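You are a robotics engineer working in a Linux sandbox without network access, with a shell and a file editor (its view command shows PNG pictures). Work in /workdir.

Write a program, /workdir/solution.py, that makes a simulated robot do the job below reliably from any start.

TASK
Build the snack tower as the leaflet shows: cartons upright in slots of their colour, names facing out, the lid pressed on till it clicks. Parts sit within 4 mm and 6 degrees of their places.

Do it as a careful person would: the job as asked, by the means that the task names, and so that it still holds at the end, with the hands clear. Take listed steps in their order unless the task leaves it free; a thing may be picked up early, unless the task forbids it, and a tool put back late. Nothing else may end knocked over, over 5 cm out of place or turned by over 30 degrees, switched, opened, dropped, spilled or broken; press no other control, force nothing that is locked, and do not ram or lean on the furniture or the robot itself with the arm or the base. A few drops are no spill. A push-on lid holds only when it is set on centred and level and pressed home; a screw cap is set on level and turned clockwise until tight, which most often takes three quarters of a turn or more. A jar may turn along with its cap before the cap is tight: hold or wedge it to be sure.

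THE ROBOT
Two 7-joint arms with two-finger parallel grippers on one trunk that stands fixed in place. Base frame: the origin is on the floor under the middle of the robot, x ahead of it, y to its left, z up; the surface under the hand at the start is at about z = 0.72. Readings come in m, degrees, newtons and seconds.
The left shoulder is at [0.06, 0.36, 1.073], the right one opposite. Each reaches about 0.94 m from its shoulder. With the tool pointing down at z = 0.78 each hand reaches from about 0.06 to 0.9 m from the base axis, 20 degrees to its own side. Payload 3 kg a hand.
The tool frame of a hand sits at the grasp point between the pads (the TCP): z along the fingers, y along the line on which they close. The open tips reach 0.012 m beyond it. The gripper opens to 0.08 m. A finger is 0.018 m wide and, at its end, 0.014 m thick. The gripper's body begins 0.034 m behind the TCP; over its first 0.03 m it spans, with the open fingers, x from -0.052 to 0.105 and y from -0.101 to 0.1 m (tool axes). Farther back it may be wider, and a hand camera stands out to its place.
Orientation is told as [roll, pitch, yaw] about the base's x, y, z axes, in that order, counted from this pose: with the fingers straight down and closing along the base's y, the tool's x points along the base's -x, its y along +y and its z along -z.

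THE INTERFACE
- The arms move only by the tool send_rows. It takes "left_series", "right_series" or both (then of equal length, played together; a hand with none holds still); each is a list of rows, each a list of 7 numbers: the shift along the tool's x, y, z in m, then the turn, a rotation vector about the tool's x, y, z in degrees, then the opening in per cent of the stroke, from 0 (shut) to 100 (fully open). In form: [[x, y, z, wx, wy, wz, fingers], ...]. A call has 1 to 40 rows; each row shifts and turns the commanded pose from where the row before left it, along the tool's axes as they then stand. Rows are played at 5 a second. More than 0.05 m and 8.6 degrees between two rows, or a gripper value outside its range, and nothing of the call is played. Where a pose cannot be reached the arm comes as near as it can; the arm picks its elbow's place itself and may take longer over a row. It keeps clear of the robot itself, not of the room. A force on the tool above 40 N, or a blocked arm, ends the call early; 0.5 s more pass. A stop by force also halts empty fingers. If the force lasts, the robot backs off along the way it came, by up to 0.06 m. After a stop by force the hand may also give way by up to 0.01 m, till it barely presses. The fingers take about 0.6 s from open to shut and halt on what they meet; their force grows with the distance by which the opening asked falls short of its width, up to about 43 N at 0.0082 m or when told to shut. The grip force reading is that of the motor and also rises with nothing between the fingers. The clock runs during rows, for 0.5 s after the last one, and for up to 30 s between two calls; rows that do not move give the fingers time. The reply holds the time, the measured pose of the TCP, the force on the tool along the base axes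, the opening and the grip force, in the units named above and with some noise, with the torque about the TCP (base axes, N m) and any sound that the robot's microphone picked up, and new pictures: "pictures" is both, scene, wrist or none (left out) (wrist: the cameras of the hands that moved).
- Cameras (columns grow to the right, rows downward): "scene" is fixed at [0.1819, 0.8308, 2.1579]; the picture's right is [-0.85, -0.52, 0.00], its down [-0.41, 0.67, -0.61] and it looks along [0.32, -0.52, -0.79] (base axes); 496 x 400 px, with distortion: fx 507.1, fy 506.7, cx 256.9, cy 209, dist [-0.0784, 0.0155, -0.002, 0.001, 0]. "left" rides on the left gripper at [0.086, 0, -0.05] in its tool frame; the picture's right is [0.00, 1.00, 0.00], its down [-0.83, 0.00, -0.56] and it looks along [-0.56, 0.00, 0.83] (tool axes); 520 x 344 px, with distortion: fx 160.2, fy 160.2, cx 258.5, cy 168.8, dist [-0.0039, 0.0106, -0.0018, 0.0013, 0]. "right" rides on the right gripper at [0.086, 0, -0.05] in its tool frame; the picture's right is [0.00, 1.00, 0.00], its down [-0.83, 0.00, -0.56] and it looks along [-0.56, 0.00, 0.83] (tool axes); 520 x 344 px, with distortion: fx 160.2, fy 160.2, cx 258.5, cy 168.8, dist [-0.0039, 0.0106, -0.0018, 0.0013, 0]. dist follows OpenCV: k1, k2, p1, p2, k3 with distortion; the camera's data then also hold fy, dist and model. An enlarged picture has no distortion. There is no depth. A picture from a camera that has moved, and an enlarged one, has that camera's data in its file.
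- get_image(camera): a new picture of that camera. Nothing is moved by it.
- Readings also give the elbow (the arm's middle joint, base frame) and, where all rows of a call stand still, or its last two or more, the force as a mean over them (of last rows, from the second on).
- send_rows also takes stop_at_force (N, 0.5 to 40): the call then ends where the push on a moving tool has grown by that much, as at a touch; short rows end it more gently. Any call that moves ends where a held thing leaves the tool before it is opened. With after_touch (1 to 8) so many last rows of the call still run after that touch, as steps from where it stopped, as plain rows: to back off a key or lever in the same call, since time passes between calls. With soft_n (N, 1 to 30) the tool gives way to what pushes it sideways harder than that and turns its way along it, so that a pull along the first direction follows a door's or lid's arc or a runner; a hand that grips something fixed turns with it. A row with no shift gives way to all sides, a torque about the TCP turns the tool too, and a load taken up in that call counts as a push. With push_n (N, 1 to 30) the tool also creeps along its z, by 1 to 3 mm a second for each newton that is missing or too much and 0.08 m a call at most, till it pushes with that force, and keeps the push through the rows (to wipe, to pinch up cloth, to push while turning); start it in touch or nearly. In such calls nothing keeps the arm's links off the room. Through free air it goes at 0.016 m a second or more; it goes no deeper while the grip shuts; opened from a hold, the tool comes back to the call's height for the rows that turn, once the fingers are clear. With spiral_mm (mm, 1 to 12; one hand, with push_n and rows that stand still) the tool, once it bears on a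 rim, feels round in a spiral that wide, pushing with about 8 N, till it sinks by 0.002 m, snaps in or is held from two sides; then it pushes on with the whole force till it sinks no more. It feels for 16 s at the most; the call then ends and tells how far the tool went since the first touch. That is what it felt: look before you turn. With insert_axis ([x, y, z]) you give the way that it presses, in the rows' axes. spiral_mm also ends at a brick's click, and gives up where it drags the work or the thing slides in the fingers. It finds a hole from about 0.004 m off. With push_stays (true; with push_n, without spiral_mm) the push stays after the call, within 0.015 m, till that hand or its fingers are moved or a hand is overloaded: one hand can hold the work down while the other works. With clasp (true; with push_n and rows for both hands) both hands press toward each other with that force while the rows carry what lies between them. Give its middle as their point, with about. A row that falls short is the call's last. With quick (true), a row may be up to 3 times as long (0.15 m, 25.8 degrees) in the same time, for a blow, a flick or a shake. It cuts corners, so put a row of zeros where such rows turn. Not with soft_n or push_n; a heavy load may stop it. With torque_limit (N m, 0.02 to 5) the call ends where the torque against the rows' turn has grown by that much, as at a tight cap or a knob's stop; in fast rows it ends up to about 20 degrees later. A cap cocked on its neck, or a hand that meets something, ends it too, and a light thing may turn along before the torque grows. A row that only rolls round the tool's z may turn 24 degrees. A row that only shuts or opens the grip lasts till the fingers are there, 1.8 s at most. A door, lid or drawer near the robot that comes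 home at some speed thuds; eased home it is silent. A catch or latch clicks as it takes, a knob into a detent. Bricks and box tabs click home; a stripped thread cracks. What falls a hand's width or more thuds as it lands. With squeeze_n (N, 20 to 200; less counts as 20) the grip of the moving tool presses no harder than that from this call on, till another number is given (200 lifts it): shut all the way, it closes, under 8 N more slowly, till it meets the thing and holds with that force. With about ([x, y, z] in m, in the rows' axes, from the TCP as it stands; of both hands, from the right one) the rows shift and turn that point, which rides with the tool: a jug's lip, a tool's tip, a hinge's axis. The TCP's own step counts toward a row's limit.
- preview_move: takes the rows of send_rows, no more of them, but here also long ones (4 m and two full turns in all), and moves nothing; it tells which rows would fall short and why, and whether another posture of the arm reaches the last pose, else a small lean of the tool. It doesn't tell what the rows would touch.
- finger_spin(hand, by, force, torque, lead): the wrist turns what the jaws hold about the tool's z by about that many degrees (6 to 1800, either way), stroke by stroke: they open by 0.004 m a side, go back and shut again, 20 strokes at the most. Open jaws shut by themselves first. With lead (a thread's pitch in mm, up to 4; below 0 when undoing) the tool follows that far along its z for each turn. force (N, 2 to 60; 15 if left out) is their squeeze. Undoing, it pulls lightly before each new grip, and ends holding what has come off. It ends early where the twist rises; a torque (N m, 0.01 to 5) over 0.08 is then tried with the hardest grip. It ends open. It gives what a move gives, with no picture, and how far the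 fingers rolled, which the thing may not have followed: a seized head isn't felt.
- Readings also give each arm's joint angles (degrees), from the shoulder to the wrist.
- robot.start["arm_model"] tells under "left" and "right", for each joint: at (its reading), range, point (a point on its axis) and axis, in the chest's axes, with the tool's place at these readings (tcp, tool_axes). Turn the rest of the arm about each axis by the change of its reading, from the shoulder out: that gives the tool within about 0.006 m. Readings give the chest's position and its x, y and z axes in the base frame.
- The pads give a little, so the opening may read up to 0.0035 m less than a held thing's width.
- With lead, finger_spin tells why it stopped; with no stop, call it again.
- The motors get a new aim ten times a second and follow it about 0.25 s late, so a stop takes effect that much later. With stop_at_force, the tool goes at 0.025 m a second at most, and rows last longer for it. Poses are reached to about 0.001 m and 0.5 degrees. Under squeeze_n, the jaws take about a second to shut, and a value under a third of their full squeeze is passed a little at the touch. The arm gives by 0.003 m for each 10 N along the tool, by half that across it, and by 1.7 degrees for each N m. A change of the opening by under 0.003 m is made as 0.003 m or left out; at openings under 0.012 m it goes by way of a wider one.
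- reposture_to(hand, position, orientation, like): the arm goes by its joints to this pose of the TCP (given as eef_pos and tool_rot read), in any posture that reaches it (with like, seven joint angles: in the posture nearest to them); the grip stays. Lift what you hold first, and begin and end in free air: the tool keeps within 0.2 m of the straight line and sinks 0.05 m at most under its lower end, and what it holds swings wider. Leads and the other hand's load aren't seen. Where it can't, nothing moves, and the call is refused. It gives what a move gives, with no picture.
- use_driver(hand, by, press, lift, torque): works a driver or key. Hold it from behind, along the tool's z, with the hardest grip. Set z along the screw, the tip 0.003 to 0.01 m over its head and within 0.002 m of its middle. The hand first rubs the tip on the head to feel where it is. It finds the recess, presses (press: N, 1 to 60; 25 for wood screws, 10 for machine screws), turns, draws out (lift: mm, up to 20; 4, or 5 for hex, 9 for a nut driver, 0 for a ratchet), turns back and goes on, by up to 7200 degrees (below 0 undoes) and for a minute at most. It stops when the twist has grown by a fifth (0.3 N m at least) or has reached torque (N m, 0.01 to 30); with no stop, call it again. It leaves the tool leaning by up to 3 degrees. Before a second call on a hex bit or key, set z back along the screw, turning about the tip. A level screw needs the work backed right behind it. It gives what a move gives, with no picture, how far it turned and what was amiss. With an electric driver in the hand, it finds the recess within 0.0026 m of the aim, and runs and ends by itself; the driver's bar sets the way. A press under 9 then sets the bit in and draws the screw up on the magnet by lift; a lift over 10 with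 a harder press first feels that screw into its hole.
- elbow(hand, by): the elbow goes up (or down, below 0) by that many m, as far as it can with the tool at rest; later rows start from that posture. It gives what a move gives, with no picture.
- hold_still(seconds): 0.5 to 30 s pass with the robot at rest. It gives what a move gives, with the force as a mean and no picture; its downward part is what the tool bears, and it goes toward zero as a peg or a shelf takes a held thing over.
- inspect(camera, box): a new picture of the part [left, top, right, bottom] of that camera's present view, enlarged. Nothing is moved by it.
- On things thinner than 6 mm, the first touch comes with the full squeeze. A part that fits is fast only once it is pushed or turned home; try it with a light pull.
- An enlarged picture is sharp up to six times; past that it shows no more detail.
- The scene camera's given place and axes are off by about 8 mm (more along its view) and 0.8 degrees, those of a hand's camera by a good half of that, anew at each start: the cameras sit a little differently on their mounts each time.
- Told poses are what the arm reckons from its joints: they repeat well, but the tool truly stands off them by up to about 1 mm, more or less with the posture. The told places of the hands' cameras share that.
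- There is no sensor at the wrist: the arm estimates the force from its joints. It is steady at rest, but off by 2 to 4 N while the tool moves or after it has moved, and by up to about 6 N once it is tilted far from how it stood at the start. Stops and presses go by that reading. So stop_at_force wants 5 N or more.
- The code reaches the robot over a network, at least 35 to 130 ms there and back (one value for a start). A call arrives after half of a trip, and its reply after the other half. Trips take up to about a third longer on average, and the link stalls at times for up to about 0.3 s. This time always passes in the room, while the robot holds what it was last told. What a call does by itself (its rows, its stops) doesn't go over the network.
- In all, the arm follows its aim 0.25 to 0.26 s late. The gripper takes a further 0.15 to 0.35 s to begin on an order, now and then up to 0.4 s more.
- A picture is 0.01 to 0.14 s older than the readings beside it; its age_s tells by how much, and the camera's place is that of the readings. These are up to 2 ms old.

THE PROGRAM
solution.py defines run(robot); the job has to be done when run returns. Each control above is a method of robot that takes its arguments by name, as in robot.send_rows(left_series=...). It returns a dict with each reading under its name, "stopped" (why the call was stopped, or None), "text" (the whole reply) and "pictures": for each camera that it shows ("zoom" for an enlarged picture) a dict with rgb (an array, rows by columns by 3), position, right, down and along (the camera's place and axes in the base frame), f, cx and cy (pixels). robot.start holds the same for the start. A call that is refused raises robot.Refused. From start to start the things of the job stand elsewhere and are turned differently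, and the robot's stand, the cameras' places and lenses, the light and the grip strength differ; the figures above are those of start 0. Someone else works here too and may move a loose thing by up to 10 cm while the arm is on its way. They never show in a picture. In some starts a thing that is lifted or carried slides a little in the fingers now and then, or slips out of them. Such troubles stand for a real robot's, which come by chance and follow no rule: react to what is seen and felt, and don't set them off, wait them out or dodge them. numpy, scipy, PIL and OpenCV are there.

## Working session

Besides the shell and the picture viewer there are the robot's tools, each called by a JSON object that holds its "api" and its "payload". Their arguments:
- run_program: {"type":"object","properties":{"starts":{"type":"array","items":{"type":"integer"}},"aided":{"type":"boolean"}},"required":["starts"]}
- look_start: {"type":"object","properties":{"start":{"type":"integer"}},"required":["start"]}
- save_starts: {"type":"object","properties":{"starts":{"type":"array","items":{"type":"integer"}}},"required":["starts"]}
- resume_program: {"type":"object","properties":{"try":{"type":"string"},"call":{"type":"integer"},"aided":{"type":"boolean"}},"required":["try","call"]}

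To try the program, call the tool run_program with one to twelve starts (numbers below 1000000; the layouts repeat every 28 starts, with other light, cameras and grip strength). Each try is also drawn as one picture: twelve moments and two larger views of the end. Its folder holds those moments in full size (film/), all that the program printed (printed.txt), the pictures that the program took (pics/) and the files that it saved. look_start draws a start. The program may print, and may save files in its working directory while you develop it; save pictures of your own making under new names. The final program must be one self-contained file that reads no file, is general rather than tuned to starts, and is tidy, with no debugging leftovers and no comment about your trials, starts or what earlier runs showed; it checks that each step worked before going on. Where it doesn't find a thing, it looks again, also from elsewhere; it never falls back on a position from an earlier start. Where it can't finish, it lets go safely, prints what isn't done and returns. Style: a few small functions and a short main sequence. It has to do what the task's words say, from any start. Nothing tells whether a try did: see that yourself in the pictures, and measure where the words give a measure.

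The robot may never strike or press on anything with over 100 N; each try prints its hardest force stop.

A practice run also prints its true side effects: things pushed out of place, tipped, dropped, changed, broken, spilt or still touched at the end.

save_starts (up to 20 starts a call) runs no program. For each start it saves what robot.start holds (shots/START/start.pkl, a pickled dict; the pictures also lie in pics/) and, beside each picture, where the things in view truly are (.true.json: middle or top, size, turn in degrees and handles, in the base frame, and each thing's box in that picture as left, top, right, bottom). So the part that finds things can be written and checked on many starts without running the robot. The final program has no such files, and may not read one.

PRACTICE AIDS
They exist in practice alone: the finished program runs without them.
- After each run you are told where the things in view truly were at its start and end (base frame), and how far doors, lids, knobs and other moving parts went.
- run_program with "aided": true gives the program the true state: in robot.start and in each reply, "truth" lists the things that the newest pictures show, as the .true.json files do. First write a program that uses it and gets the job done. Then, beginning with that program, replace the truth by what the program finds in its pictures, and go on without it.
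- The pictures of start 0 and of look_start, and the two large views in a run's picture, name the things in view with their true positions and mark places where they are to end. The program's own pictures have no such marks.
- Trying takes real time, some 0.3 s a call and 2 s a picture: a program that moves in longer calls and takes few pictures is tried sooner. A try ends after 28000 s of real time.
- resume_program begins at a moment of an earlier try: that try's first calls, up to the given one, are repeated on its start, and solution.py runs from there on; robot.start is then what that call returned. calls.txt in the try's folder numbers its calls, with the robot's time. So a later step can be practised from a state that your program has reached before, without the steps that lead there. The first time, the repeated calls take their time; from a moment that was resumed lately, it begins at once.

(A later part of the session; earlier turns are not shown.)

```bash
cd /workdir && cat src/25_find.py src/30_reach.py src/40_arm.py
```

```text
# ---------------------------------------------------------------- finding

CELL = 0.003
AREA = np.stack(np.meshgrid(np.arange(0.3, 1.14, CELL), np.arange(-0.72, 0.52, CELL), [TABLE],
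                            indexing="ij"), -1)[:, :, 0]


def patch(width, depth, y=0.0, yaws=(0,)):
    return [(frame(yaw=yaw) @ frame(y=y), (width, depth, -1, 1)) for yaw in yaws]


MARKS = {  # how many there are, the turns to try, and patches of colour with their heights
    "large tier": (1, range(0, 120, 5), [("white", 0.022, patch(0.184, None)),
                                         ("yellow", 0.022, patch(0.06, 0.008, -0.082, (0, 120, 240))),
                                         ("green", 0.022, patch(0.06, 0.008, -0.082, (60, 180, 300)))]),
    "leaflet": (1, range(-120, -59, 2), [("white", 0.003, patch(0.41, 0.03, 0.012))]),
    "rack": (1, range(-20, 21, 2), [("wood", 0.034, patch(0.28, 0.085))]),
    "small tier": (1, range(0, 90, 5), [("white", 0.022, patch(0.124, None)),
                                        ("purple", 0.022, patch(0.047, 0.008, -0.054, (0, 90, 180, 270)))]),
    "lid": (1, [0], [("white", 0.012, patch(0.108, None)), ("yellow", 0.03, patch(0.024, None))]),
    "yellow": (3, range(0, 180, 6), [("yellow", 0.088, patch(0.052, 0.020))]),
    "column": (1, range(0, 90, 6), [("yellow", 0.085, patch(0.036, 0.036)), ("yellow", 0.102, patch(0.022, 0.022))]),
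    "green": (3, range(0, 180, 6), [("green", 0.088, patch(0.052, 0.020))]),
    "purple": (4, range(0, 180, 6), [("purple", 0.070, patch(0.038, 0.016))]),
    "topper": (1, range(-180, 0, 6), [("pink", 0.084, patch(0.056, 0.007))]),
}
BOX_LEANS = (0, 0), (15, 0), (35, 0), (10, 30), (10, -30)  # slopes along a fallen box and across it
TOPPER_LEANS = (0.002, 0), (0.02, 13), (0.012, -18)  # the height of the fallen topper's card, and its slope
STICK = np.outer(np.linspace(0.004, 0.044, 11), UP)
CARD_FACE = apply(frame(z=CARD, roll=90), ring(0.02, 0)[:, 0])
LEAST_SCORE = {"large tier": 0.05, "small tier": 0.12, "lid": 0.2, "column": 0.25}


def colour_of(kind):
    return MARKS[kind][2][0][0]


def table_grey(views):
    middle = AREA[80:180:3, 140:300:3]
    return np.median(np.vstack([view.sample(view.project(middle))[view.shows(middle)] for view in views]), 0)


def votes(views, colour, height, solids):
    """For each cell of the table at this height: how well the views agree that it has the colour."""
    points = AREA + height * UP
    yes, count = 0, 0.6
    for view in views:
        seen = cv2.resize(np.float32(view.shows(points[1::3, 1::3], solids)), points.shape[1::-1])
        yes, count = yes + seen * view.sample(view.project(points), view.mask(colour)), count + seen
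    return (yes / count) ** 2


def stencil(patches, yaw, open_back):
    """Weights that add up the inside of the patches and take off their surroundings."""
    reach = int(max(np.hypot(*pose[:2, 3]) + np.hypot(w, d or 0) / 2 for pose, (w, d, _, _) in patches) / CELL) + 5
    steps = np.arange(-reach, reach + 1) * CELL
    cells = apply(frame(yaw=-yaw), np.stack(np.meshgrid(steps, steps, [0], indexing="ij"), -1)[:, :, 0])
    gap = distance(cells, patches)
    inside = np.clip(0.5 - gap / CELL, 0, 1)
    around = (gap > 0.002) & (gap < 0.011) & (cells[..., 1] < (0.02 if open_back else 1))
    return np.float32(inside / inside.sum() - around / around.sum())


def candidates(views, kind, count, known, yaws, marks):
    """The likeliest places of things with these marks, away from the known solids, with their scores."""
    scores = np.zeros((len(yaws), *AREA.shape[:2]))
    for colour, height, patches in marks:
        agreed = votes(views, colour, height, known)
        scores += [cv2.filter2D(agreed, -1, stencil(patches, yaw, kind == "leaflet") / len(marks)) for yaw in yaws]
    best = scores.max(0) * (distance(AREA + 0.015 * UP, known) > 0.007)
    if kind == "leaflet":  # it stands behind the parts
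        best *= AREA[..., 0] > np.mean([pose[0, 3] for pose, _ in known])
    for _ in range(count):
        cell = np.unravel_index(best.argmax(), best.shape)
        part = Part(kind, frame(*AREA[cell], yaws[scores[:, cell[0], cell[1]].argmax()]))
        yield part, best[cell]
        best = best * (distance(AREA + 0.015 * UP, part.solids()) > 0.012)


def coloured(views, points, colour, solids):
    """How much of what the views show of these points has the colour; NaN if they show too little."""
    values = np.concatenate([view.sample(view.project(points), view.mask(colour))[view.shows(points, solids)]
                             for view in views])
    return values.mean() if len(values) > 5 else np.nan


def match(views, part, others, slack=ON_TABLE, scope=0.003):
    """Fits a part, and tells how well its edges, and the colours of a box or the topper, bear the result out."""
    share, spots = fit(views, part, others, slack, scope), []
    if part.kind in CARTONS or part.kind in BOXES and part.seat is None:
        width, depth, _, height = SHAPES[part.kind][0]
        plain, enough = product(np.linspace(-0.42, 0.42, 7), np.linspace(-0.35, 0.35, 4), [1]), 0.4
        if part.fallen():
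            plain, enough = product(np.linspace(-0.5, 0.5, 6), (-0.2, 0.2), np.linspace(0, 1, 8)), 0.2
        spots = [(np.array(list(plain)) * [width, depth, height], colour_of(part.kind), enough)]
        others = others + part.solids()
    elif part.kind == "topper":
        spots = [(CARD_FACE, "pink", 0.3), (STICK, "vivid", 0.7)] if part.fallen() else [(CARD_FACE, "pink", 0.3)]
    for points, colour, enough in spots:
        share *= np.fmin(coloured(views, apply(part.pose, points), colour, others) / enough, 1)
    return share


def best_nearby(views, carton, others):
    """The best share and pose of fits that begin around a carton: its long edges and print also fit some way off."""
    if carton.fallen():
        starts = [frame(x, y) @ carton.pose for x, y in product(np.arange(-3, 4) * 0.007, repeat=2)]
    else:
        starts = [carton.pose @ frame(x=x / 100) for x in (-3, -2, -1, 1, 2, 3)]
    twins = [Part(carton.kind, start) for start in starts]
    return max(((np.fmax(match(views, twin, others), 0), twin.pose) for twin in twins), key=lambda result: result[0])


def find(views, kind, count, known, least=0.52):
    """Up to so many standing things of a kind: those that colours and edges bear out best."""
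    merits = {}
    for part, score in candidates(views, kind, count + 2, known, *MARKS[kind][1:]):
        part.pose = raised(part.pose, 0.006 * (kind == "topper"))
        if score > LEAST_SCORE.get(kind, 0.3):
            share = 1 if kind == "leaflet" else match(views, part, known + solids_of(merits), scope=0.004)
            if share > least:
                merits[part] = share + score
    return sorted(merits, key=merits.get, reverse=True)[:count]


def rests(kind):
    """The ways in which a part may lie: its turn about its axis, the patch that it covers, and how high that is."""
    width, depth, _, height = SHAPES[kind][0]
    if kind == "topper":
        return [(0, patch(width, height), width)]
    return [(0, patch(width, height), depth), (90, patch(depth, height), width)]


def laid(kind, place, turn, lean=0):
    """The pose of a part that lies, or leans, on the table with its middle over the place."""
    width, depth, _, height = SHAPES[kind][0]
    tilt = frame(roll=90 - lean) @ frame(yaw=turn)
    return place @ raised(tilt, abs(tilt[2, :3]) @ [width, depth or width, height] / 2) @ frame(z=-height / 2)


def settled(box):
    """The pose in which a fallen box comes to lie once nothing props it up."""
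    half = np.array(SHAPES[box.kind][0][:2]) / 2
    face = np.argmax(abs(box.pose[2, :2]) / half)
    normal = box.pose[:3, face] * np.sign(box.pose[2, face])
    level = unit(np.cross(normal, UP)) * np.arccos(min(normal[2], 1))
    return nudge(np.r_[box.pose[:2, 3], TABLE + half[face], level]) @ frame(*-box.pose[:3, 3]) @ box.pose


def find_fallen(views, kind, known, ground, least):
    """A list of the one lying or leaning box of a kind, on or near the ground, that the views bear out best."""
    best, found = least, []
    for turn, covered, top in rests(kind):
        marks = [(colour, 0.8 * top, covered) for colour in (colour_of(kind), "white", "vivid")]
        spots = [spot.pose for spot, score in candidates(views, kind, 6, known, range(0, 180, 10), marks)
                 if score > 0.05 and cv2.pointPolygonTest(ground, tuple(spot.pose[:2, 3]), True) > -0.12]
        for spot, (lean, roll), yaw in product(spots[:3], BOX_LEANS, (-10, 0, 10, 170, 180, 190)):
            part = Part(kind, laid(kind, spot @ frame(yaw=yaw), turn + roll, lean))
            slack = TUMBLED if lean else ON_TABLE
            if fit(views, part, known, slack, 0.01, raised(spot, top)) > 0.75 * best:
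                if (share := match(views, part, known, slack) - 0.05 * (lean > 0)) > best:
                    best, found = share, [part]
    return found


def find_fallen_topper(views, known):
    """A list of the lying or leaning topper: its card is found by colour, the way of its stick by edges."""
    best, found = 0.55, []
    marks = [("pink", 0.004, patch(0.054, None))]
    spots = [spot.pose for spot, score in candidates(views, "topper", 2, known, [0], marks) if score > 0.1]
    for spot, (rise, lean), yaw in product(spots, TOPPER_LEANS, range(0, 360, 10)):
        part = Part("topper", spot @ frame(z=rise, yaw=yaw, roll=90 - lean) @ frame(z=-CARD))
        if coloured(views, apply(part.pose, STICK), "vivid", known) > 0.15:
            if (share := match(views, part, known, TUMBLED if lean else ON_TABLE, 0.005) - 0.05 * (lean != 0)) > best:
                best, found = share, [part]
    return found


def complete(views, parts, least=0.52):
    """Adds the things that the list lacks as far as the views show them; names the kinds still missing."""
    missing = []
    for kind, (count, _, _) in MARKS.items():
        if lacking := count - sum(part.kind == kind for part in parts):
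            found = find(views, kind, lacking, solids_of(parts), least)
            parts += found
            missing += [kind] * (lacking - len(found))
    return missing


def face_bow(views, tier, others):
    """Turns the large tier's frame to the one of its yellow slots that has the bow."""
    bow = np.array([(x, -0.099, z) for x in (-0.02, -0.012, 0, 0.012, 0.02) for z in (0.008, 0.012, 0.016)])
    solids = others + tier.solids()[:1]
    tier.pose = max((tier.pose @ frame(yaw=yaw) for yaw in (0, 120, 240)),
                    key=lambda pose: np.fmax(coloured(views, apply(pose, bow), "purple", solids), 0))


NAME_SIDE = {  # a colour channel, a spot that is lighter on the name's side than a second one, an offset
    "yellow": (0, (0.15, 0.32, 0.70, 0.80), (0.50, 0.62, 0.38, 0.68), 0.0),
    "green": (0, (0.60, 0.85, 0.62, 0.82), (0.12, 0.20, 0.37, 0.46), 0.1),
    "purple": (1, (0.17, 0.37, 0.70, 0.80), (0.15, 0.40, 0.39, 0.48), 0.14),
}
TOP_END = {  # the like for either side when it is the right way up
    "yellow": (2, (0.12, 0.25, 0.17, 0.23), (0.75, 0.88, 0.77, 0.83), 0.0),
    "green": (0, (0.28, 0.38, 0.445, 0.48), (0.62, 0.72, 0.52, 0.555), 0.0),
    "purple": (1, (0.1, 0.32, 0.41, 0.445), (0.68, 0.9, 0.555, 0.59), 0.0),
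}


def contrasts(views, part, solids, channel, first, second, offset):
    """For a carton's front and back: how surely the views show the first spot lighter than the second."""
    width, depth, _, height = SHAPES[part.kind][0]
    spots = np.array([[((u - 0.5) * width, -depth / 2, (1 - v) * height) for u in np.linspace(*spot[:2], 6)
                       for v in np.linspace(*spot[2:], 4)] for spot in (first, second)])
    corners = np.array([[0, -depth / 2, height], [width, -depth / 2, height], [0, -depth / 2, 0]])
    evidence = np.zeros(2)
    for view, back in product(views, (0, 1)):
        pose = part.pose @ frame(yaw=180 * back)
        if view.shows(apply(pose, spots), solids).all():
            light, dark = np.log(view.sample(view.project(apply(pose, spots)))[..., channel].mean(1) + 18)
            area = abs(np.linalg.det(np.diff(view.project(apply(pose, corners)), axis=0)))
            evidence[back] += np.clip(light - dark + offset, -0.4, 0.4) * np.clip(area / 400 - 0.25, 0, 2)
    return evidence


def read_print(views, part, solids):
    """Turns a carton's frame toward its name, or a fallen one's toward its top; tells whether that is known."""
    if part.fallen():
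        evidence = contrasts(views, part, solids, *TOP_END[part.kind]).sum()
        flip = frame(z=SHAPES[part.kind][0][3], pitch=180)
    else:
        evidence = contrasts(views, part, solids, *NAME_SIDE[part.kind]) @ [1, -1]
        flip = frame(yaw=180)
    if abs(evidence) > (0.6 if part.read else 0.3):
        part.pose, part.read = part.pose @ flip if evidence < 0 else part.pose, True
    return part.read


# ---------------------------------------------------------------- reach and clearance

SIDES = {"left": 1, "right": -1}
UPPER_ARM, FOREARM, WRIST_OFFSET, HAND_LENGTH = 0.3266, 0.3928, 0.088, 0.207
TIGHT, TIGHTEST = 0.0015, -0.002  # gaps that the generous balls below must keep, as a rule and as a last resort
LONGEST = 0.713  # from shoulder to wrist with the elbow still a little bent
FOREARM_RADII = 0.055, 0.055, 0.08, 0.07, 0.07
HAND = np.array([  # balls that fill the hand: x, y, z, radius
    *product((-0.006, 0.006), np.linspace(-0.088, 0.088, 14), [-0.0475], [0.0135]),
    *product([0], np.linspace(-0.083, 0.083, 10), (-0.07, -0.096), [0.021]),
    *product([0], (-0.03, 0, 0.03), [-0.092], [0.031]),
    *product([-0.039], (-0.004, 0.004), (-0.056, -0.07), [0.014]),
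    *product((0.088, 0.098), [0], (-0.06, -0.069), [0.0135]),
    *[(x, 0, 0.44 * x - 0.105, 0.009) for x in (0.04, 0.052, 0.064, 0.076)],
    *[(0.03 * np.cos(a), 0.03 * np.sin(a), -0.124, 0.016) for a in np.arange(8) * np.pi / 4],
    *product([0], [0], (-0.15, -0.18, -0.21, -0.25), [0.047]),
    *product([0], (0.05, 0.07), [-0.133], [0.023]), *product([0], (-0.06, -0.08), [-0.12], [0.011])])
FINGERS = np.array([(x, side * y, z, r) for x in (-0.003, 0.003) for side in (-1, 1) for y, z, r in (
    (0.007, 0.005, 0.007), (0.009, -0.004, 0.0085), (0.014, -0.015, 0.0095), (0.018, -0.026, 0.0095))])


def hand_balls(opening):
    spread = np.r_[np.zeros(len(HAND)), np.sign(FINGERS[:, 1]) / 2][:, None] * [0, 1, 0, 0]
    return np.vstack([HAND, FINGERS]) + np.multiply.outer(opening, spread)


def posture(side, poses):
    """For tool poses, with the elbow up: wrist, elbow, spare reach, spare joint travel, last joint."""
    side = np.asarray(side)[..., None]
    shoulder = [0.06, 0, 1.073] + side * [0, 0.36, 0]
    axis = poses[..., :3, 2]
    knuckle = poses[..., :3, 3] - HAND_LENGTH * axis
    forearm = unit(knuckle - shoulder)
    for _ in range(6):
        offset = unit(forearm - dot(forearm, axis) * axis)
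        wrist = knuckle - WRIST_OFFSET * offset
        span = np.linalg.norm(wrist - shoulder, axis=-1, keepdims=True)
        out = (wrist - shoulder) / span
        over = unit(UP - dot(UP, out) * out)
        along = (span ** 2 + UPPER_ARM ** 2 - FOREARM ** 2) / (2 * span)
        rise = np.sqrt(np.maximum(UPPER_ARM ** 2 - along ** 2, 0.002))
        slope = np.arctan2(rise, span - along) + np.radians(12.1)
        forearm = np.cos(slope) * out - np.sin(slope) * over
    roll = np.degrees(np.arccos(np.clip(dot(unit(np.cross(axis, forearm)), np.cross(over, -out)), -1, 1)))
    bend = np.degrees(np.arccos(np.clip(dot(forearm, axis), -1, 1)))
    spin = np.degrees(np.arctan2(-side * dot(offset, poses[..., :3, 1]), -dot(offset, poses[..., :3, 0])))
    spin = wrap(spin + 45)
    travel = np.minimum.reduce([100 - roll, bend, 164 - abs(spin)])
    return wrist, shoulder + along * out + rise * over, LONGEST - span[..., 0], travel[..., 0], spin[..., 0]


def clearance(side, poses, balls, solids, enough=0.03):
    """Least gap between the solids and the forearm or the balls that ride with the tool."""
    wrist, elbow = posture(side, poses)[:2]
    across = 0.045 * unit(np.cross(poses[:, :3, 2], elbow - wrist))
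    forearm = [wrist + across, wrist - across] + [wrist + t * (elbow - wrist) for t in (0.2, 0.4, 0.6)]
    centres = np.concatenate([apply(poses, balls[..., :3]), np.stack(forearm, 1)], 1)
    radii = np.broadcast_to(np.r_[balls.reshape(-1, *balls.shape[-2:])[0, :, 3], FOREARM_RADII], centres.shape[:2])
    x, y, z = np.ascontiguousarray(np.moveaxis(centres, -1, 0), np.float32)
    reach = np.float32(radii + enough)
    lowest, gaps = z - reach, np.full(radii.shape, enough)
    for pose, (width, depth, bottom, top) in solids:
        spread = np.hypot(width, depth or 0) / 2
        slant = np.hypot(*pose[:2, 2])
        near = lowest < pose[2, 3] + top + slant * spread
        near &= (x - pose[0, 3]) ** 2 + (y - pose[1, 3]) ** 2 < (reach + spread + slant * top) ** 2
        if near.any():
            gap = distance(centres[near], [(pose, (width, depth, bottom, top))]) - radii[near]
            gaps[near] = np.minimum(gaps[near], gap)
    return gaps.min(1)


def strain(side, poses):
    """Cost of poses near the end of the reach or of a joint, across the body or far tilted; infinite if beyond."""
    wrist, _, reach, travel, _ = posture(side, poses)
    cost = sum(np.maximum(excess, 0) for excess in (1 - reach / 0.01, 2 - travel / 20, -3 * side * wrist[..., 1],
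                                                    11 + 20 * poses[..., 2, 2]))
    near_other_arm = (side * wrist[..., 1] < -0.2) | (side * poses[..., 1, 3] < -0.26)
    return np.where((reach < 0) | (travel < 15) | near_other_arm, np.inf, cost)


def efforts(grips, places, play, solids):
    """For each place of a part and each grip, the cost of coming straight down to it, or infinity."""
    poses = np.array(places)[:, None] @ grips.hold
    sides, widths = [np.broadcast_to(values, poses.shape[:2]) for values in (grips.side, grips.width)]
    cost = np.maximum(strain(sides, poses), strain(sides, raised(poses, 0.09))) + grips.cost / 2
    gap = np.where(np.isfinite(cost), 0.014, TIGHTEST)
    for height in (0, 0.025, 0.06):
        free = gap > TIGHTEST
        if free.any():
            balls = hand_balls(widths[free] + play)
            gap[free] = np.minimum(gap[free], clearance(sides[free], above(poses[free], height), balls, solids, 0.014))
    return cost + np.select([gap > TIGHT, gap > TIGHTEST], [4 * (1 - gap / 0.014) ** 2, 50 - gap / 0.0002], np.inf)


# ---------------------------------------------------------------- moving


class Surprise(Exception):
    """Things are not as they were last seen."""


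class Stuck(Exception):
    """The job can't go on."""


def glide(side, start, end, step=0.03, turn=7.5):
    """Poses from start to end; the hand turns the way round that its last joint allows."""
    yaws = [yaw_of(pose @ DOWN) for pose in (start, end)]
    leans = [Rotation.from_matrix((pose @ DOWN @ frame(yaw=-yaw))[:3, :3]).as_rotvec()
             for pose, yaw in zip((start, end), yaws)]
    spin = side * (posture(side, end)[4] - posture(side, start)[4])
    spin += wrap(yaws[1] - yaws[0] - spin)
    shift, lean = end[:3, 3] - start[:3, 3], leans[1] - leans[0]
    angle = np.hypot(spin, np.degrees(np.linalg.norm(lean)))
    count = int(max(np.linalg.norm(shift) / step, angle / turn)) + 1
    return [nudge(np.r_[start[:3, 3] + t * shift, leans[0] + t * lean]) @ frame(yaw=yaws[0] + t * spin) @ DOWN
            for t in np.arange(1, count + 1) / count]


def within_reach(side, poses, spare=0.0):
    """The poses, drawn toward the shoulder where they lie too far out."""
    poses = np.array(poses)
    for _ in range(3):
        inward = unit([0.06, 0.36 * side] - poses[:, :2, 3])
        poses[:, :2, 3] += inward * np.maximum(spare - posture(side, poses)[2], 0)[:, None]
    return poses


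def route(side, start, end, balls, solids):
    """Up, across and down, at the least height that keeps the hand and its load clear."""
    lowest, best = max(start[2, 3], end[2, 3]), (-np.inf, None)
    for height in np.arange(lowest, max(lowest, 1.16) + 0.001, 0.02):
        tops = [raised(pose, height - pose[2, 3]) for pose in (start, end)]
        way = within_reach(side, [tops[0], *glide(side, *tops, 0.008, 3)])
        gaps, steps = clearance(side, way, balls, solids), 0.002 * np.arange(len(way))
        ends = np.maximum(gaps[[0, -1]], 0.004) - 0.003
        spare = (gaps - np.minimum(np.minimum(ends[0] + steps, ends[1] + steps[::-1]), 0.02)).min()
        if spare > best[0] + 0.002 or spare >= 0:
            best = spare, tops
        if spare >= 0:
            break
    corners = [start, *best[1], end]
    legs = [glide(side, a, b) for a, b in zip(corners, corners[1:]) if not np.allclose(a, b, atol=1e-4)]
    return [*within_reach(side, [start] + [pose for leg in legs for pose in leg + leg[-1:]])[1:-1], end]


class Arm:
    def __init__(self, robot, name):
        self.robot, self.name, self.side = robot, name, SIDES[name]
        self.reply, self.heard = robot.start, ""
        self.aim, self.opening = self.pose(), self.gap()
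        self.first_pose = self.aim
        self.mount = np.eye(4)  # how the camera truly sits against its told place
        self.grey = None  # how it shows the table
        self.load, self.hold = None, None  # the part in the fingers, and the tool's pose in that part's frame
        self.way_back = None  # the move that would return it
        self.home = frame(0.45, 0.52 * self.side, 1.11) @ DOWN

    def pose(self):
        roll, pitch, yaw = self.reply[self.name + "_tool_rot"]
        return frame(*self.reply[self.name + "_eef_pos"], yaw, pitch, roll) @ DOWN

    def gap(self):
        return self.reply[self.name + "_finger_gap"]

    def force(self):
        return self.reply[self.name + "_ft_force"][2]

    def holds(self):
        return self.gap() - self.opening > 0.0006

    def play(self, poses, **options):
        """Sends the tool through the poses; tells whether it got through without a stop."""
        rows = []
        for a, b in zip([self.aim, *poses], poses):
            step = inv(a) @ b
            turn = Rotation.from_matrix(step[:3, :3]).as_rotvec(degrees=True)
            rows.append(np.r_[step[:3, 3], turn, np.clip(self.opening / 0.0008, 0, 100)].tolist())
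        for first in range(0, len(rows), 40):
            self.reply = self.robot.send_rows(**{self.name + "_series": rows[first:first + 40]}, **options)
            self.heard += self.reply.get("heard") or ""
            if self.reply["stopped"]:
                self.aim = self.pose()
                return False
        off = change_of(inv(poses[-1]) @ self.pose())
        self.aim = poses[-1] @ nudge(off * (1 if np.linalg.norm(off[:3]) > 0.002 else 0.25))
        return True

    def slide(self, end, step=0.02, **options):
        """A straight move."""
        return self.play(glide(self.side, self.aim, end, step, step * 350) + [end], **options)

    def fingers(self, opening, **options):
        self.opening = opening
        self.play([self.aim], **options)

    def grasp(self, kind, width):
        """Shuts the fingers on a part; on a carton only so far that it stays whole, and step by step if held askew."""
        if kind not in CARTONS:
            return self.fingers(0, squeeze_n=200)
        square = max(size for size in SHAPES[kind][0][:2] if size < width + 0.0005)
        for size in np.arange(square, width + 0.002, 0.003)[::-1]:
            self.fingers(size - 0.0045, squeeze_n=20)
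            if self.gap() - self.opening > 0.0013:
                break

    def travel(self, end, solids):
        """Goes to the pose clear of the solids, and arrives with the elbow up, where the arm is truest."""
        if not self.play(route(self.side, self.aim, end, self.balls(), solids)):
            raise Surprise(self.reply["stopped"])
        if apart(self.aim, end)[0] > 0.025:
            self.reply = self.robot.reposture_to(
                hand=self.name, position=self.home[:3, 3].tolist(), orientation=[0, 0, 0],
                like=list(self.robot.start[self.name + "_joint angles"]))
            self.aim = self.pose()
            raise Surprise(f"the {self.name} arm fell short")
        if np.linalg.norm(posture(self.side, end)[1] - self.reply[self.name + "_elbow"]) > 0.06:
            self.reply = self.robot.elbow(hand=self.name, by=0.2)
            self.aim = self.pose()
            self.slide(end)

    def balls(self):
        """Balls that fill the hand and what it carries, in the tool's frame."""
        balls = hand_balls(max(self.gap(), self.opening))
        if self.load:
            rim = apply(inv(self.hold), outline(self.load)[0][::3, 0])
            balls = np.vstack([balls, np.c_[rim, np.full(len(rim), 0.004)]])
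        return balls

    def look(self, at=None):
        """The camera's whole view, or an enlarged part of it around a point."""
        box = [0, 0, 520, 344]
        if at is not None:
            u, v = map(int, np.clip(self.view_from(self.pose()).project(at[None])[0], (100, 66), (420, 278)))
            box = [u - 100, v - 66, u + 100, v + 66]
        picture = self.robot.inspect(camera=self.name, box=box)["pictures"]["zoom"]
        if self.load:
            self.load.pose = self.pose() @ inv(self.hold)
        return View(self, picture, self.pose(), self.gap())

    def view_from(self, pose):
        """The view, as far as its geometry goes, that the camera would have with the tool at this pose."""
        picture = dict(self.robot.start["pictures"][self.name])
        first = self.first_pose
        for key in ("right", "down", "along"):
            picture[key] = (pose @ inv(first))[:3, :3] @ picture[key]
        picture["position"] = apply(pose @ inv(first), np.array([picture["position"]]))[0]
        return View(self, picture, pose, self.gap())
```

```bash
cd /workdir && cat src/50_plan.py
```

```text
# ---------------------------------------------------------------- planning

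PICK_PLAY, RELEASE_PLAY = 0.011, 0.006  # how much wider than the part the fingers open
FRAIL = 0.045  # across this much a carton may crack at a second squeeze
DETOUR = 5.0  # the cost of setting a part down on the way
ORDER = ["large tier", *STEPS]
TIER_RIM = np.vstack([ring(0.092, 0.01)[::2, 0], [(x, -0.111, 0.01) for x in np.linspace(-0.028, 0.028, 5)]])
Move = namedtuple("Move", "cost part grip end seat", defaults=[None] * 4)
NO_MOVE = Move(np.inf)


def grip_table(rows):
    return np.rec.array([(side, *row) for side in SIDES.values() for row in rows],
                        [("side", int), ("hold", float, (4, 4)), ("width", float), ("cost", float)])


@cache
def grips(kind):
    """Ways to hold a standing part squarely: the arm's side, the tool's pose in the part's frame, ..."""
    height, widths, most = GRIPS[kind]
    return grip_table([(frame(z=height, yaw=turn, pitch=tilt) @ DOWN, width, (tilt / 22) ** 2)
                       for turn, width in widths.items() for tilt in range(-most, most + 1, 10)])


@cache
def skew_grips(kind):
    """Ways to take a box by its corners: good for lifting it out of a tight place, not for putting it in."""
    width, depth, _, _ = SHAPES[kind][0]
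    rows = [(frame(x=shift, z=GRIPS[kind][0], yaw=turn + skew, pitch=tilt) @ DOWN,
             abs(frame(yaw=turn + skew)[:2, 1]) @ [width, depth],
             2 + (tilt / 35) ** 2 + (skew / 20) ** 2 + 60 * abs(shift))
            for turn, skew, tilt in product(range(0, 360, 90), range(-30, 31, 5), range(-55, 56, 5))
            for shift in ((0,) if turn % 180 or width == depth else (-0.01, 0, 0.01))]
    return grip_table([row for row in rows if kind not in CARTONS or row[1] < FRAIL or np.isclose(row[1], width)])


@cache
def lying_grips(kind):
    """Ways to take a fallen box: from above or leaning over one end, with the fingertips clear of the table."""
    width, depth, _, height = SHAPES[kind][0]
    leans = [*product([height - 0.012], range(35, 106, 10)), *product([height / 2], range(70, 111, 10)),
             *product([0.012], range(75, 146, 10))]
    return grip_table([(frame(z=along, yaw=turn) @ frame(x=side * out, pitch=side * tilt) @ DOWN, between,
                        2 * (along < height - 0.012) + 60 * out)
                       for turn, (between, across) in zip(range(0, 360, 90), [(depth, width), (width, depth)] * 2)
                       for out in {max(0.0165 - across / 2, 0), max(0.0165 - across / 2, across / 2 - 0.008)}
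                       for side in (-1, 1) for along, tilt in leans])


@cache
def stick_grips():
    """Ways to pinch the fallen topper's stick just under the card, with a corner of the fingertips."""
    leans = [*product([0.041], [0.009], range(35, 91, 5)), *product([0.032], [-0.009], range(95, 146, 5))]
    return grip_table([(frame(z=along, yaw=turn, pitch=side * tilt) @ frame(x=side * corner, z=0.012) @ DOWN, 0.0044, 0)
                       for turn, side, (along, corner, tilt) in product((90, 270), (-1, 1), leans)])


def presses(part):
    """Ways to hold the shut fingertips just over a fallen box once it lies flat."""
    height = SHAPES[part.kind][0][3]
    spots = apply(settled(part), np.outer((0.016, height / 2, height - 0.016), UP))
    return grip_table([(inv(part.pose) @ frame(x, y, 2 * z - TABLE + 0.003, yaw, tilt)
                        @ frame(x=-0.009 * np.sign(tilt), z=0.012) @ DOWN, 0.0, (tilt / 25) ** 2)
                       for (x, y, z), yaw, tilt in product(spots, range(0, 360, 15), range(-50, 51, 10))])


def grips_for(part, skew=False):
    """The ways to hold the part as it is; those like grips that have failed on it more than once cost more."""
    if part.fallen():
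        ways = (stick_grips() if part.kind == "topper" else lying_grips(part.kind)).copy()
    else:
        ways = (skew_grips if skew else grips)(part.kind).copy()
    failures = sum((ways.side == grip.side) & (abs(ways.hold - grip.hold).max((1, 2)) < 0.4) for grip in part.tried)
    ways.cost += DETOUR * np.maximum(failures - 1, 0)
    return ways


def best_move(part, ends, solids, seat=None, extra=0, skew=False):
    """The cheapest way to bring the part to one of the end poses."""
    ways = grips_for(part, skew)
    take = efforts(ways, [part.pose], PICK_PLAY, solids)[0]
    best = np.argsort(take)[:max(np.isfinite(take).sum(), 1)][:16 if skew else 120]
    costs = take[best] + efforts(ways[best], ends, RELEASE_PLAY, solids) + np.reshape(extra, (-1, 1))
    end, way = np.unravel_index(costs.argmin(), costs.shape)
    return Move(costs.min(), part, ways[best[way]], ends[end], seat)


def cheapest(moves):
    return min(moves, key=lambda move: move.cost, default=NO_MOVE)


def alike(kind, pose):
    """The poses in which a part fills a seat equally well."""
    count = SYMMETRY.get(kind, 1)
    return [pose @ frame(yaw=360 * i / count) for i in range(count)]


def tower(base):
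    """The parts of the finished tower on a large tier at this pose."""
    parts = [Part("large tier", base)]
    for kind, (holder, seats, _) in STEPS.items():
        under = next(part for part in parts if part.kind == holder)
        parts += [Part(kind, under.pose @ seat) for seat in seats]
    return parts


class Scene:
    """What stands where, and the moves that lead from there to the tower."""

    def __init__(self, parts):
        self.parts = parts
        self.ground = cv2.convexHull(np.float32([part.pose[:2, 3] for part in parts if part.kind in ORDER]))

    def solids(self, *but):
        return solids_of(self.parts, *but) + [(frame(), (4, 4, 0, TABLE - 0.002))]

    def one(self, kind):
        return next(part for part in self.parts if part.kind == kind)

    def loose(self, kinds=STEPS):
        return [part for part in self.parts if part.kind in kinds and part.seat is None]

    def fallen(self):
        return [part for part in self.loose(BOXES) if part.fallen()]

    def built(self):
        return [part for part in self.parts if part.seat is not None or part.kind == "large tier"]

    def shift(self, part, pose):
        """Notes a part's new pose; the parts of the tower go together."""
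        change = pose @ inv(part.pose)
        for moved in self.built() if part in self.built() else [part]:
            moved.pose = change @ moved.pose

    def open_seats(self, kind):
        holder, seats, _ = STEPS[kind]
        taken = [part.seat for part in self.parts if part.kind == kind]
        return {i: self.one(holder).pose @ seat for i, seat in enumerate(seats) if i not in taken}

    def outlook(self, kind, base, *but):
        """The solids as they will stand when this kind's time comes, and each grip's cost at each of its seats."""
        earlier, plan = ORDER[:ORDER.index(kind)], tower(base)
        solids = (self.solids(*but, *[part for part in self.parts if part.kind in [*earlier, kind]])
                  + solids_of(part for part in plan if part.kind in earlier))
        seats = [part for part in plan if part.kind == kind]
        return solids, np.array([efforts(grips(kind), alike(kind, seat.pose), RELEASE_PLAY,
                                         solids + solids_of(seats, seat)).min(0) for seat in seats])

    def onward(self, kind, poses, base):
        """For each pose of a loose part, the cost of going from there into each seat when its time comes."""
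        solids, give = self.outlook(kind, base)
        return (efforts(grips(kind), poses, PICK_PLAY, solids)[:, None] + give).min(-1)

    def free_places(self, part, keep_clear, radius):
        """A few poses among the parts on the table with room for this one and the fingers."""
        cells = AREA[::5, ::5].reshape(-1, 3)
        cells = cells[[cv2.pointPolygonTest(self.ground, tuple(cell[:2]), True) > -0.01 for cell in cells]]
        room = distance(cells + 0.015 * UP, solids_of(self.parts, part) + keep_clear) - radius
        worth = np.minimum(room, 0.05) - 0.05 * np.linalg.norm(cells - part.pose[:3, 3], axis=1)
        spots = []
        for i in np.argsort(-worth):
            if room[i] > 0.012 and len(spots) < 12 and all(np.linalg.norm(cells[i] - s) > 0.05 for s in spots):
                spots.append(cells[i])
        return [frame(*spot, yaw) for spot in spots for yaw in range(0, 360, 120 if part.kind in ROUND else 30)]

    def aside(self, part, seat=None, base=None, keep_clear=()):
        """The move to a free place from which the part can later go into the seat, or into any."""
        base = self.one("large tier").pose if base is None else base
        ends = self.free_places(part, [(base, (0.24, None, 0, 1)), *keep_clear], SHAPES[part.kind][0][0] / 2)
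        if not ends or part.kind == "topper" or part.fallen() and not part.read:
            return NO_MOVE
        later = self.onward(part.kind, ends, base)
        later = np.minimum(later, 2 * DETOUR).mean(1) / 2 if seat is None else later[:, seat]
        return cheapest(best_move(part, ends, self.solids(part), None, later, skew)
                        for skew in {False, part.kind in BOXES})

    def turn_round(self, part, goals=None):
        """The move that lays a fallen part down where it is easier to stand up, on the table or at these goals."""
        places = self.free_places(part, [], 0.045 if part.kind in BOXES else CARD)
        ways, solids = grips_for(part), self.solids(part)
        ends = [laid(part.kind, place, turn + flip) for place in places
                for turn, _, _ in rests(part.kind) for flip in (0, 180)]
        if not ends:
            return NO_MOVE
        ways = ways[ways.cost < 1]
        later = efforts(ways, ends, PICK_PLAY, solids) + efforts(ways, goals or places, PICK_PLAY, solids).min(0)
        return best_move(part, ends, solids, None, later.min(1))

    def drag(self, part):
        """The move that draws a lying box over the table, under the fingertips, to where it can be gripped."""
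        if abs(part.pose[2, 2]) > 0.3:
            return NO_MOVE
        ways, solids, rim = presses(part), self.solids(part), outline(part)[0][:, 0]
        start = efforts(ways, [part.pose], 0, solids)[0]
        easiest, flat, moves = np.argsort(start)[:40], inv(part.pose) @ settled(part), []
        for heading in range(0, 360, 15):
            path = np.array([frame(*far * frame(yaw=heading)[:3, 0]) @ part.pose for far in np.arange(7) * 0.02])
            gaps = distance(apply(path @ flat, rim), solids_of(self.parts, part)).min(1)
            inside = [cv2.pointPolygonTest(self.ground, tuple(pose[:2, 3]), True) for pose in path]
            free = (gaps >= min(gaps[0], 0.004)) & (np.array(inside) >= min(inside[0], -0.03))
            path = path[np.logical_and.accumulate(free)]
            costs = np.maximum.accumulate(efforts(ways[easiest], path, 0, solids))
            costs += efforts(grips_for(part), path @ flat, PICK_PLAY, solids).min(1, keepdims=True)
            moves += [Move(cost.min(), part, ways[easiest[cost.argmin()]], end) for cost, end in zip(costs, path)][1:]
        return cheapest(moves)

    def unblock(self, part, seat=None):
        """The move that sets a neighbour aside, to free a grip of the part where it is, or in the seat at this pose."""
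        pose, play = (part.pose, PICK_PLAY) if seat is None else (seat, RELEASE_PLAY)
        near = [other for other in self.loose(ORDER[:-1]) if other is not part and apart(other.pose, pose)[0] < 0.25]
        costs = np.array([efforts(grips_for(part), [pose], play, self.solids(part, *near) + extra)[0]
                          for extra in [[], *map(Part.solids, near)]])
        guilty = costs[1:] > costs[0] + 3
        room = [(upright(pose @ frame(z=0.04), TABLE), (0.24, None, 0, 1))]
        moves = [self.aside(other, keep_clear=room) if hinders.any() else NO_MOVE
                 for other, hinders in zip(near, guilty)]
        prices = DETOUR + np.minimum([move.cost for move in moves], 6 * DETOUR)
        way = np.where(guilty.any(0), costs[0] + prices @ guilty, np.inf).argmin()
        move = cheapest(move for move, hinders in zip(moves, guilty[:, way]) if hinders)
        return move._replace(cost=move.cost + DETOUR)

    def stand_up(self, part):
        """The move to make now for a fallen box."""
        move, turn = self.aside(part), self.turn_round(part)
        move = cheapest([move, turn._replace(cost=turn.cost + DETOUR / 2)])
        if move.cost > 3 * DETOUR:
            drag = self.drag(part)
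            move = cheapest([move, self.unblock(part), drag._replace(cost=drag.cost + 2 * DETOUR)])
        return move

    def next_move(self, kind):
        """The move to make now for this step: into a seat if it can be, else one that prepares it."""
        parts, seats = self.loose([kind]), self.open_seats(kind)
        extra = (0, 3) if kind == "topper" and not parts[0].fallen() else 0  # best keep its front toward the robot
        direct = {(part, i): best_move(part, alike(kind, seat), self.solids(part), i, extra)
                  for part in parts for i, seat in seats.items()}
        pairs = min((list(zip(order, seats)) for order in permutations(parts)),
                    key=lambda pairs: sum(min(direct[pair].cost, DETOUR + 2) for pair in pairs))
        move = cheapest(direct[pair] for pair in pairs)
        if move.cost > DETOUR:
            detour = cheapest(self.turn_round(part, alike(kind, seats[i])) if part.fallen() else self.aside(part, i)
                              for part, i in pairs)
            if detour.cost > DETOUR:
                detour = cheapest([detour, *(self.unblock(part, at) for part, i in pairs for at in (None, seats[i]))])
            move = move if move.cost < detour.cost + DETOUR / 2 else detour
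        return move

    def rescue(self, kind):
        """The move for a part of a later step that the growing tower would shut in, if there is one."""
        base = self.one("large tier").pose
        for part in self.loose(ORDER[ORDER.index(kind) + 1:]):
            if apart(part.pose, base)[0] < 0.22:
                now, later = [efforts(grips(part.kind), [part.pose], PICK_PLAY, solids).min()
                              for solids in (self.solids(part), self.outlook(part.kind, base, *self.loose())[0])]
                if later > max(now + 1, DETOUR - 1) and (move := self.aside(part)).cost < 2 * DETOUR:
                    return move
        return None

    def hardship(self, base, bound=np.inf):
        """The cost of the hardest seat of a tower on a large tier at this pose."""
        worst = 0
        for kind in ("green", "purple", "topper", "yellow", "column"):
            solids, give = self.outlook(kind, base, *self.loose())
            if kind == "topper":
                give = (give + efforts(grips(kind), [self.one(kind).pose], PICK_PLAY, solids)) / 2
            worst = max(worst, 2 * give.min(1).max())
            if worst >= bound:
                break
        return worst

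    def tier_move(self):
        """The slide of the large tier that brings all seats in reach, if one is needed, and what is in its way."""
        tier = self.one("large tier")
        best, in_way, options = Move(self.hardship(tier.pose)), [], []
        for x, y, turn in product(np.arange(-6, 1) * 0.015, np.arange(-2, 3) * 0.02, range(-60, 61, 20)):
            cost = 2.5 + np.hypot(x, y) / 0.05 + abs(turn) / 60
            if cost < best.cost:
                path = np.array([frame(t * x, t * y) @ tier.pose @ frame(yaw=t * turn) for t in (0.35, 0.7, 1)])
                hit = [part for part in self.parts if part is not tier and apart(part.pose, path[-1])[0] < 0.36
                       and distance(apply(path, TIER_RIM), part.solids()).min() < 0.006]
                if all(part.kind in ORDER[:-1] for part in hit):
                    options.append((cost + 2 * len(hit), path[-1], hit))
        for cost, end, hit in sorted(options, key=lambda option: option[0]):
            if cost + 0.5 < best.cost and (cost := cost + self.hardship(end, best.cost - cost)) < best.cost:
                move = best_move(tier, [end], self.solids(tier, *hit))
                if cost + move.cost / 2 < best.cost:
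                    best, in_way = move._replace(cost=cost + move.cost / 2), hit
        return best, in_way
```

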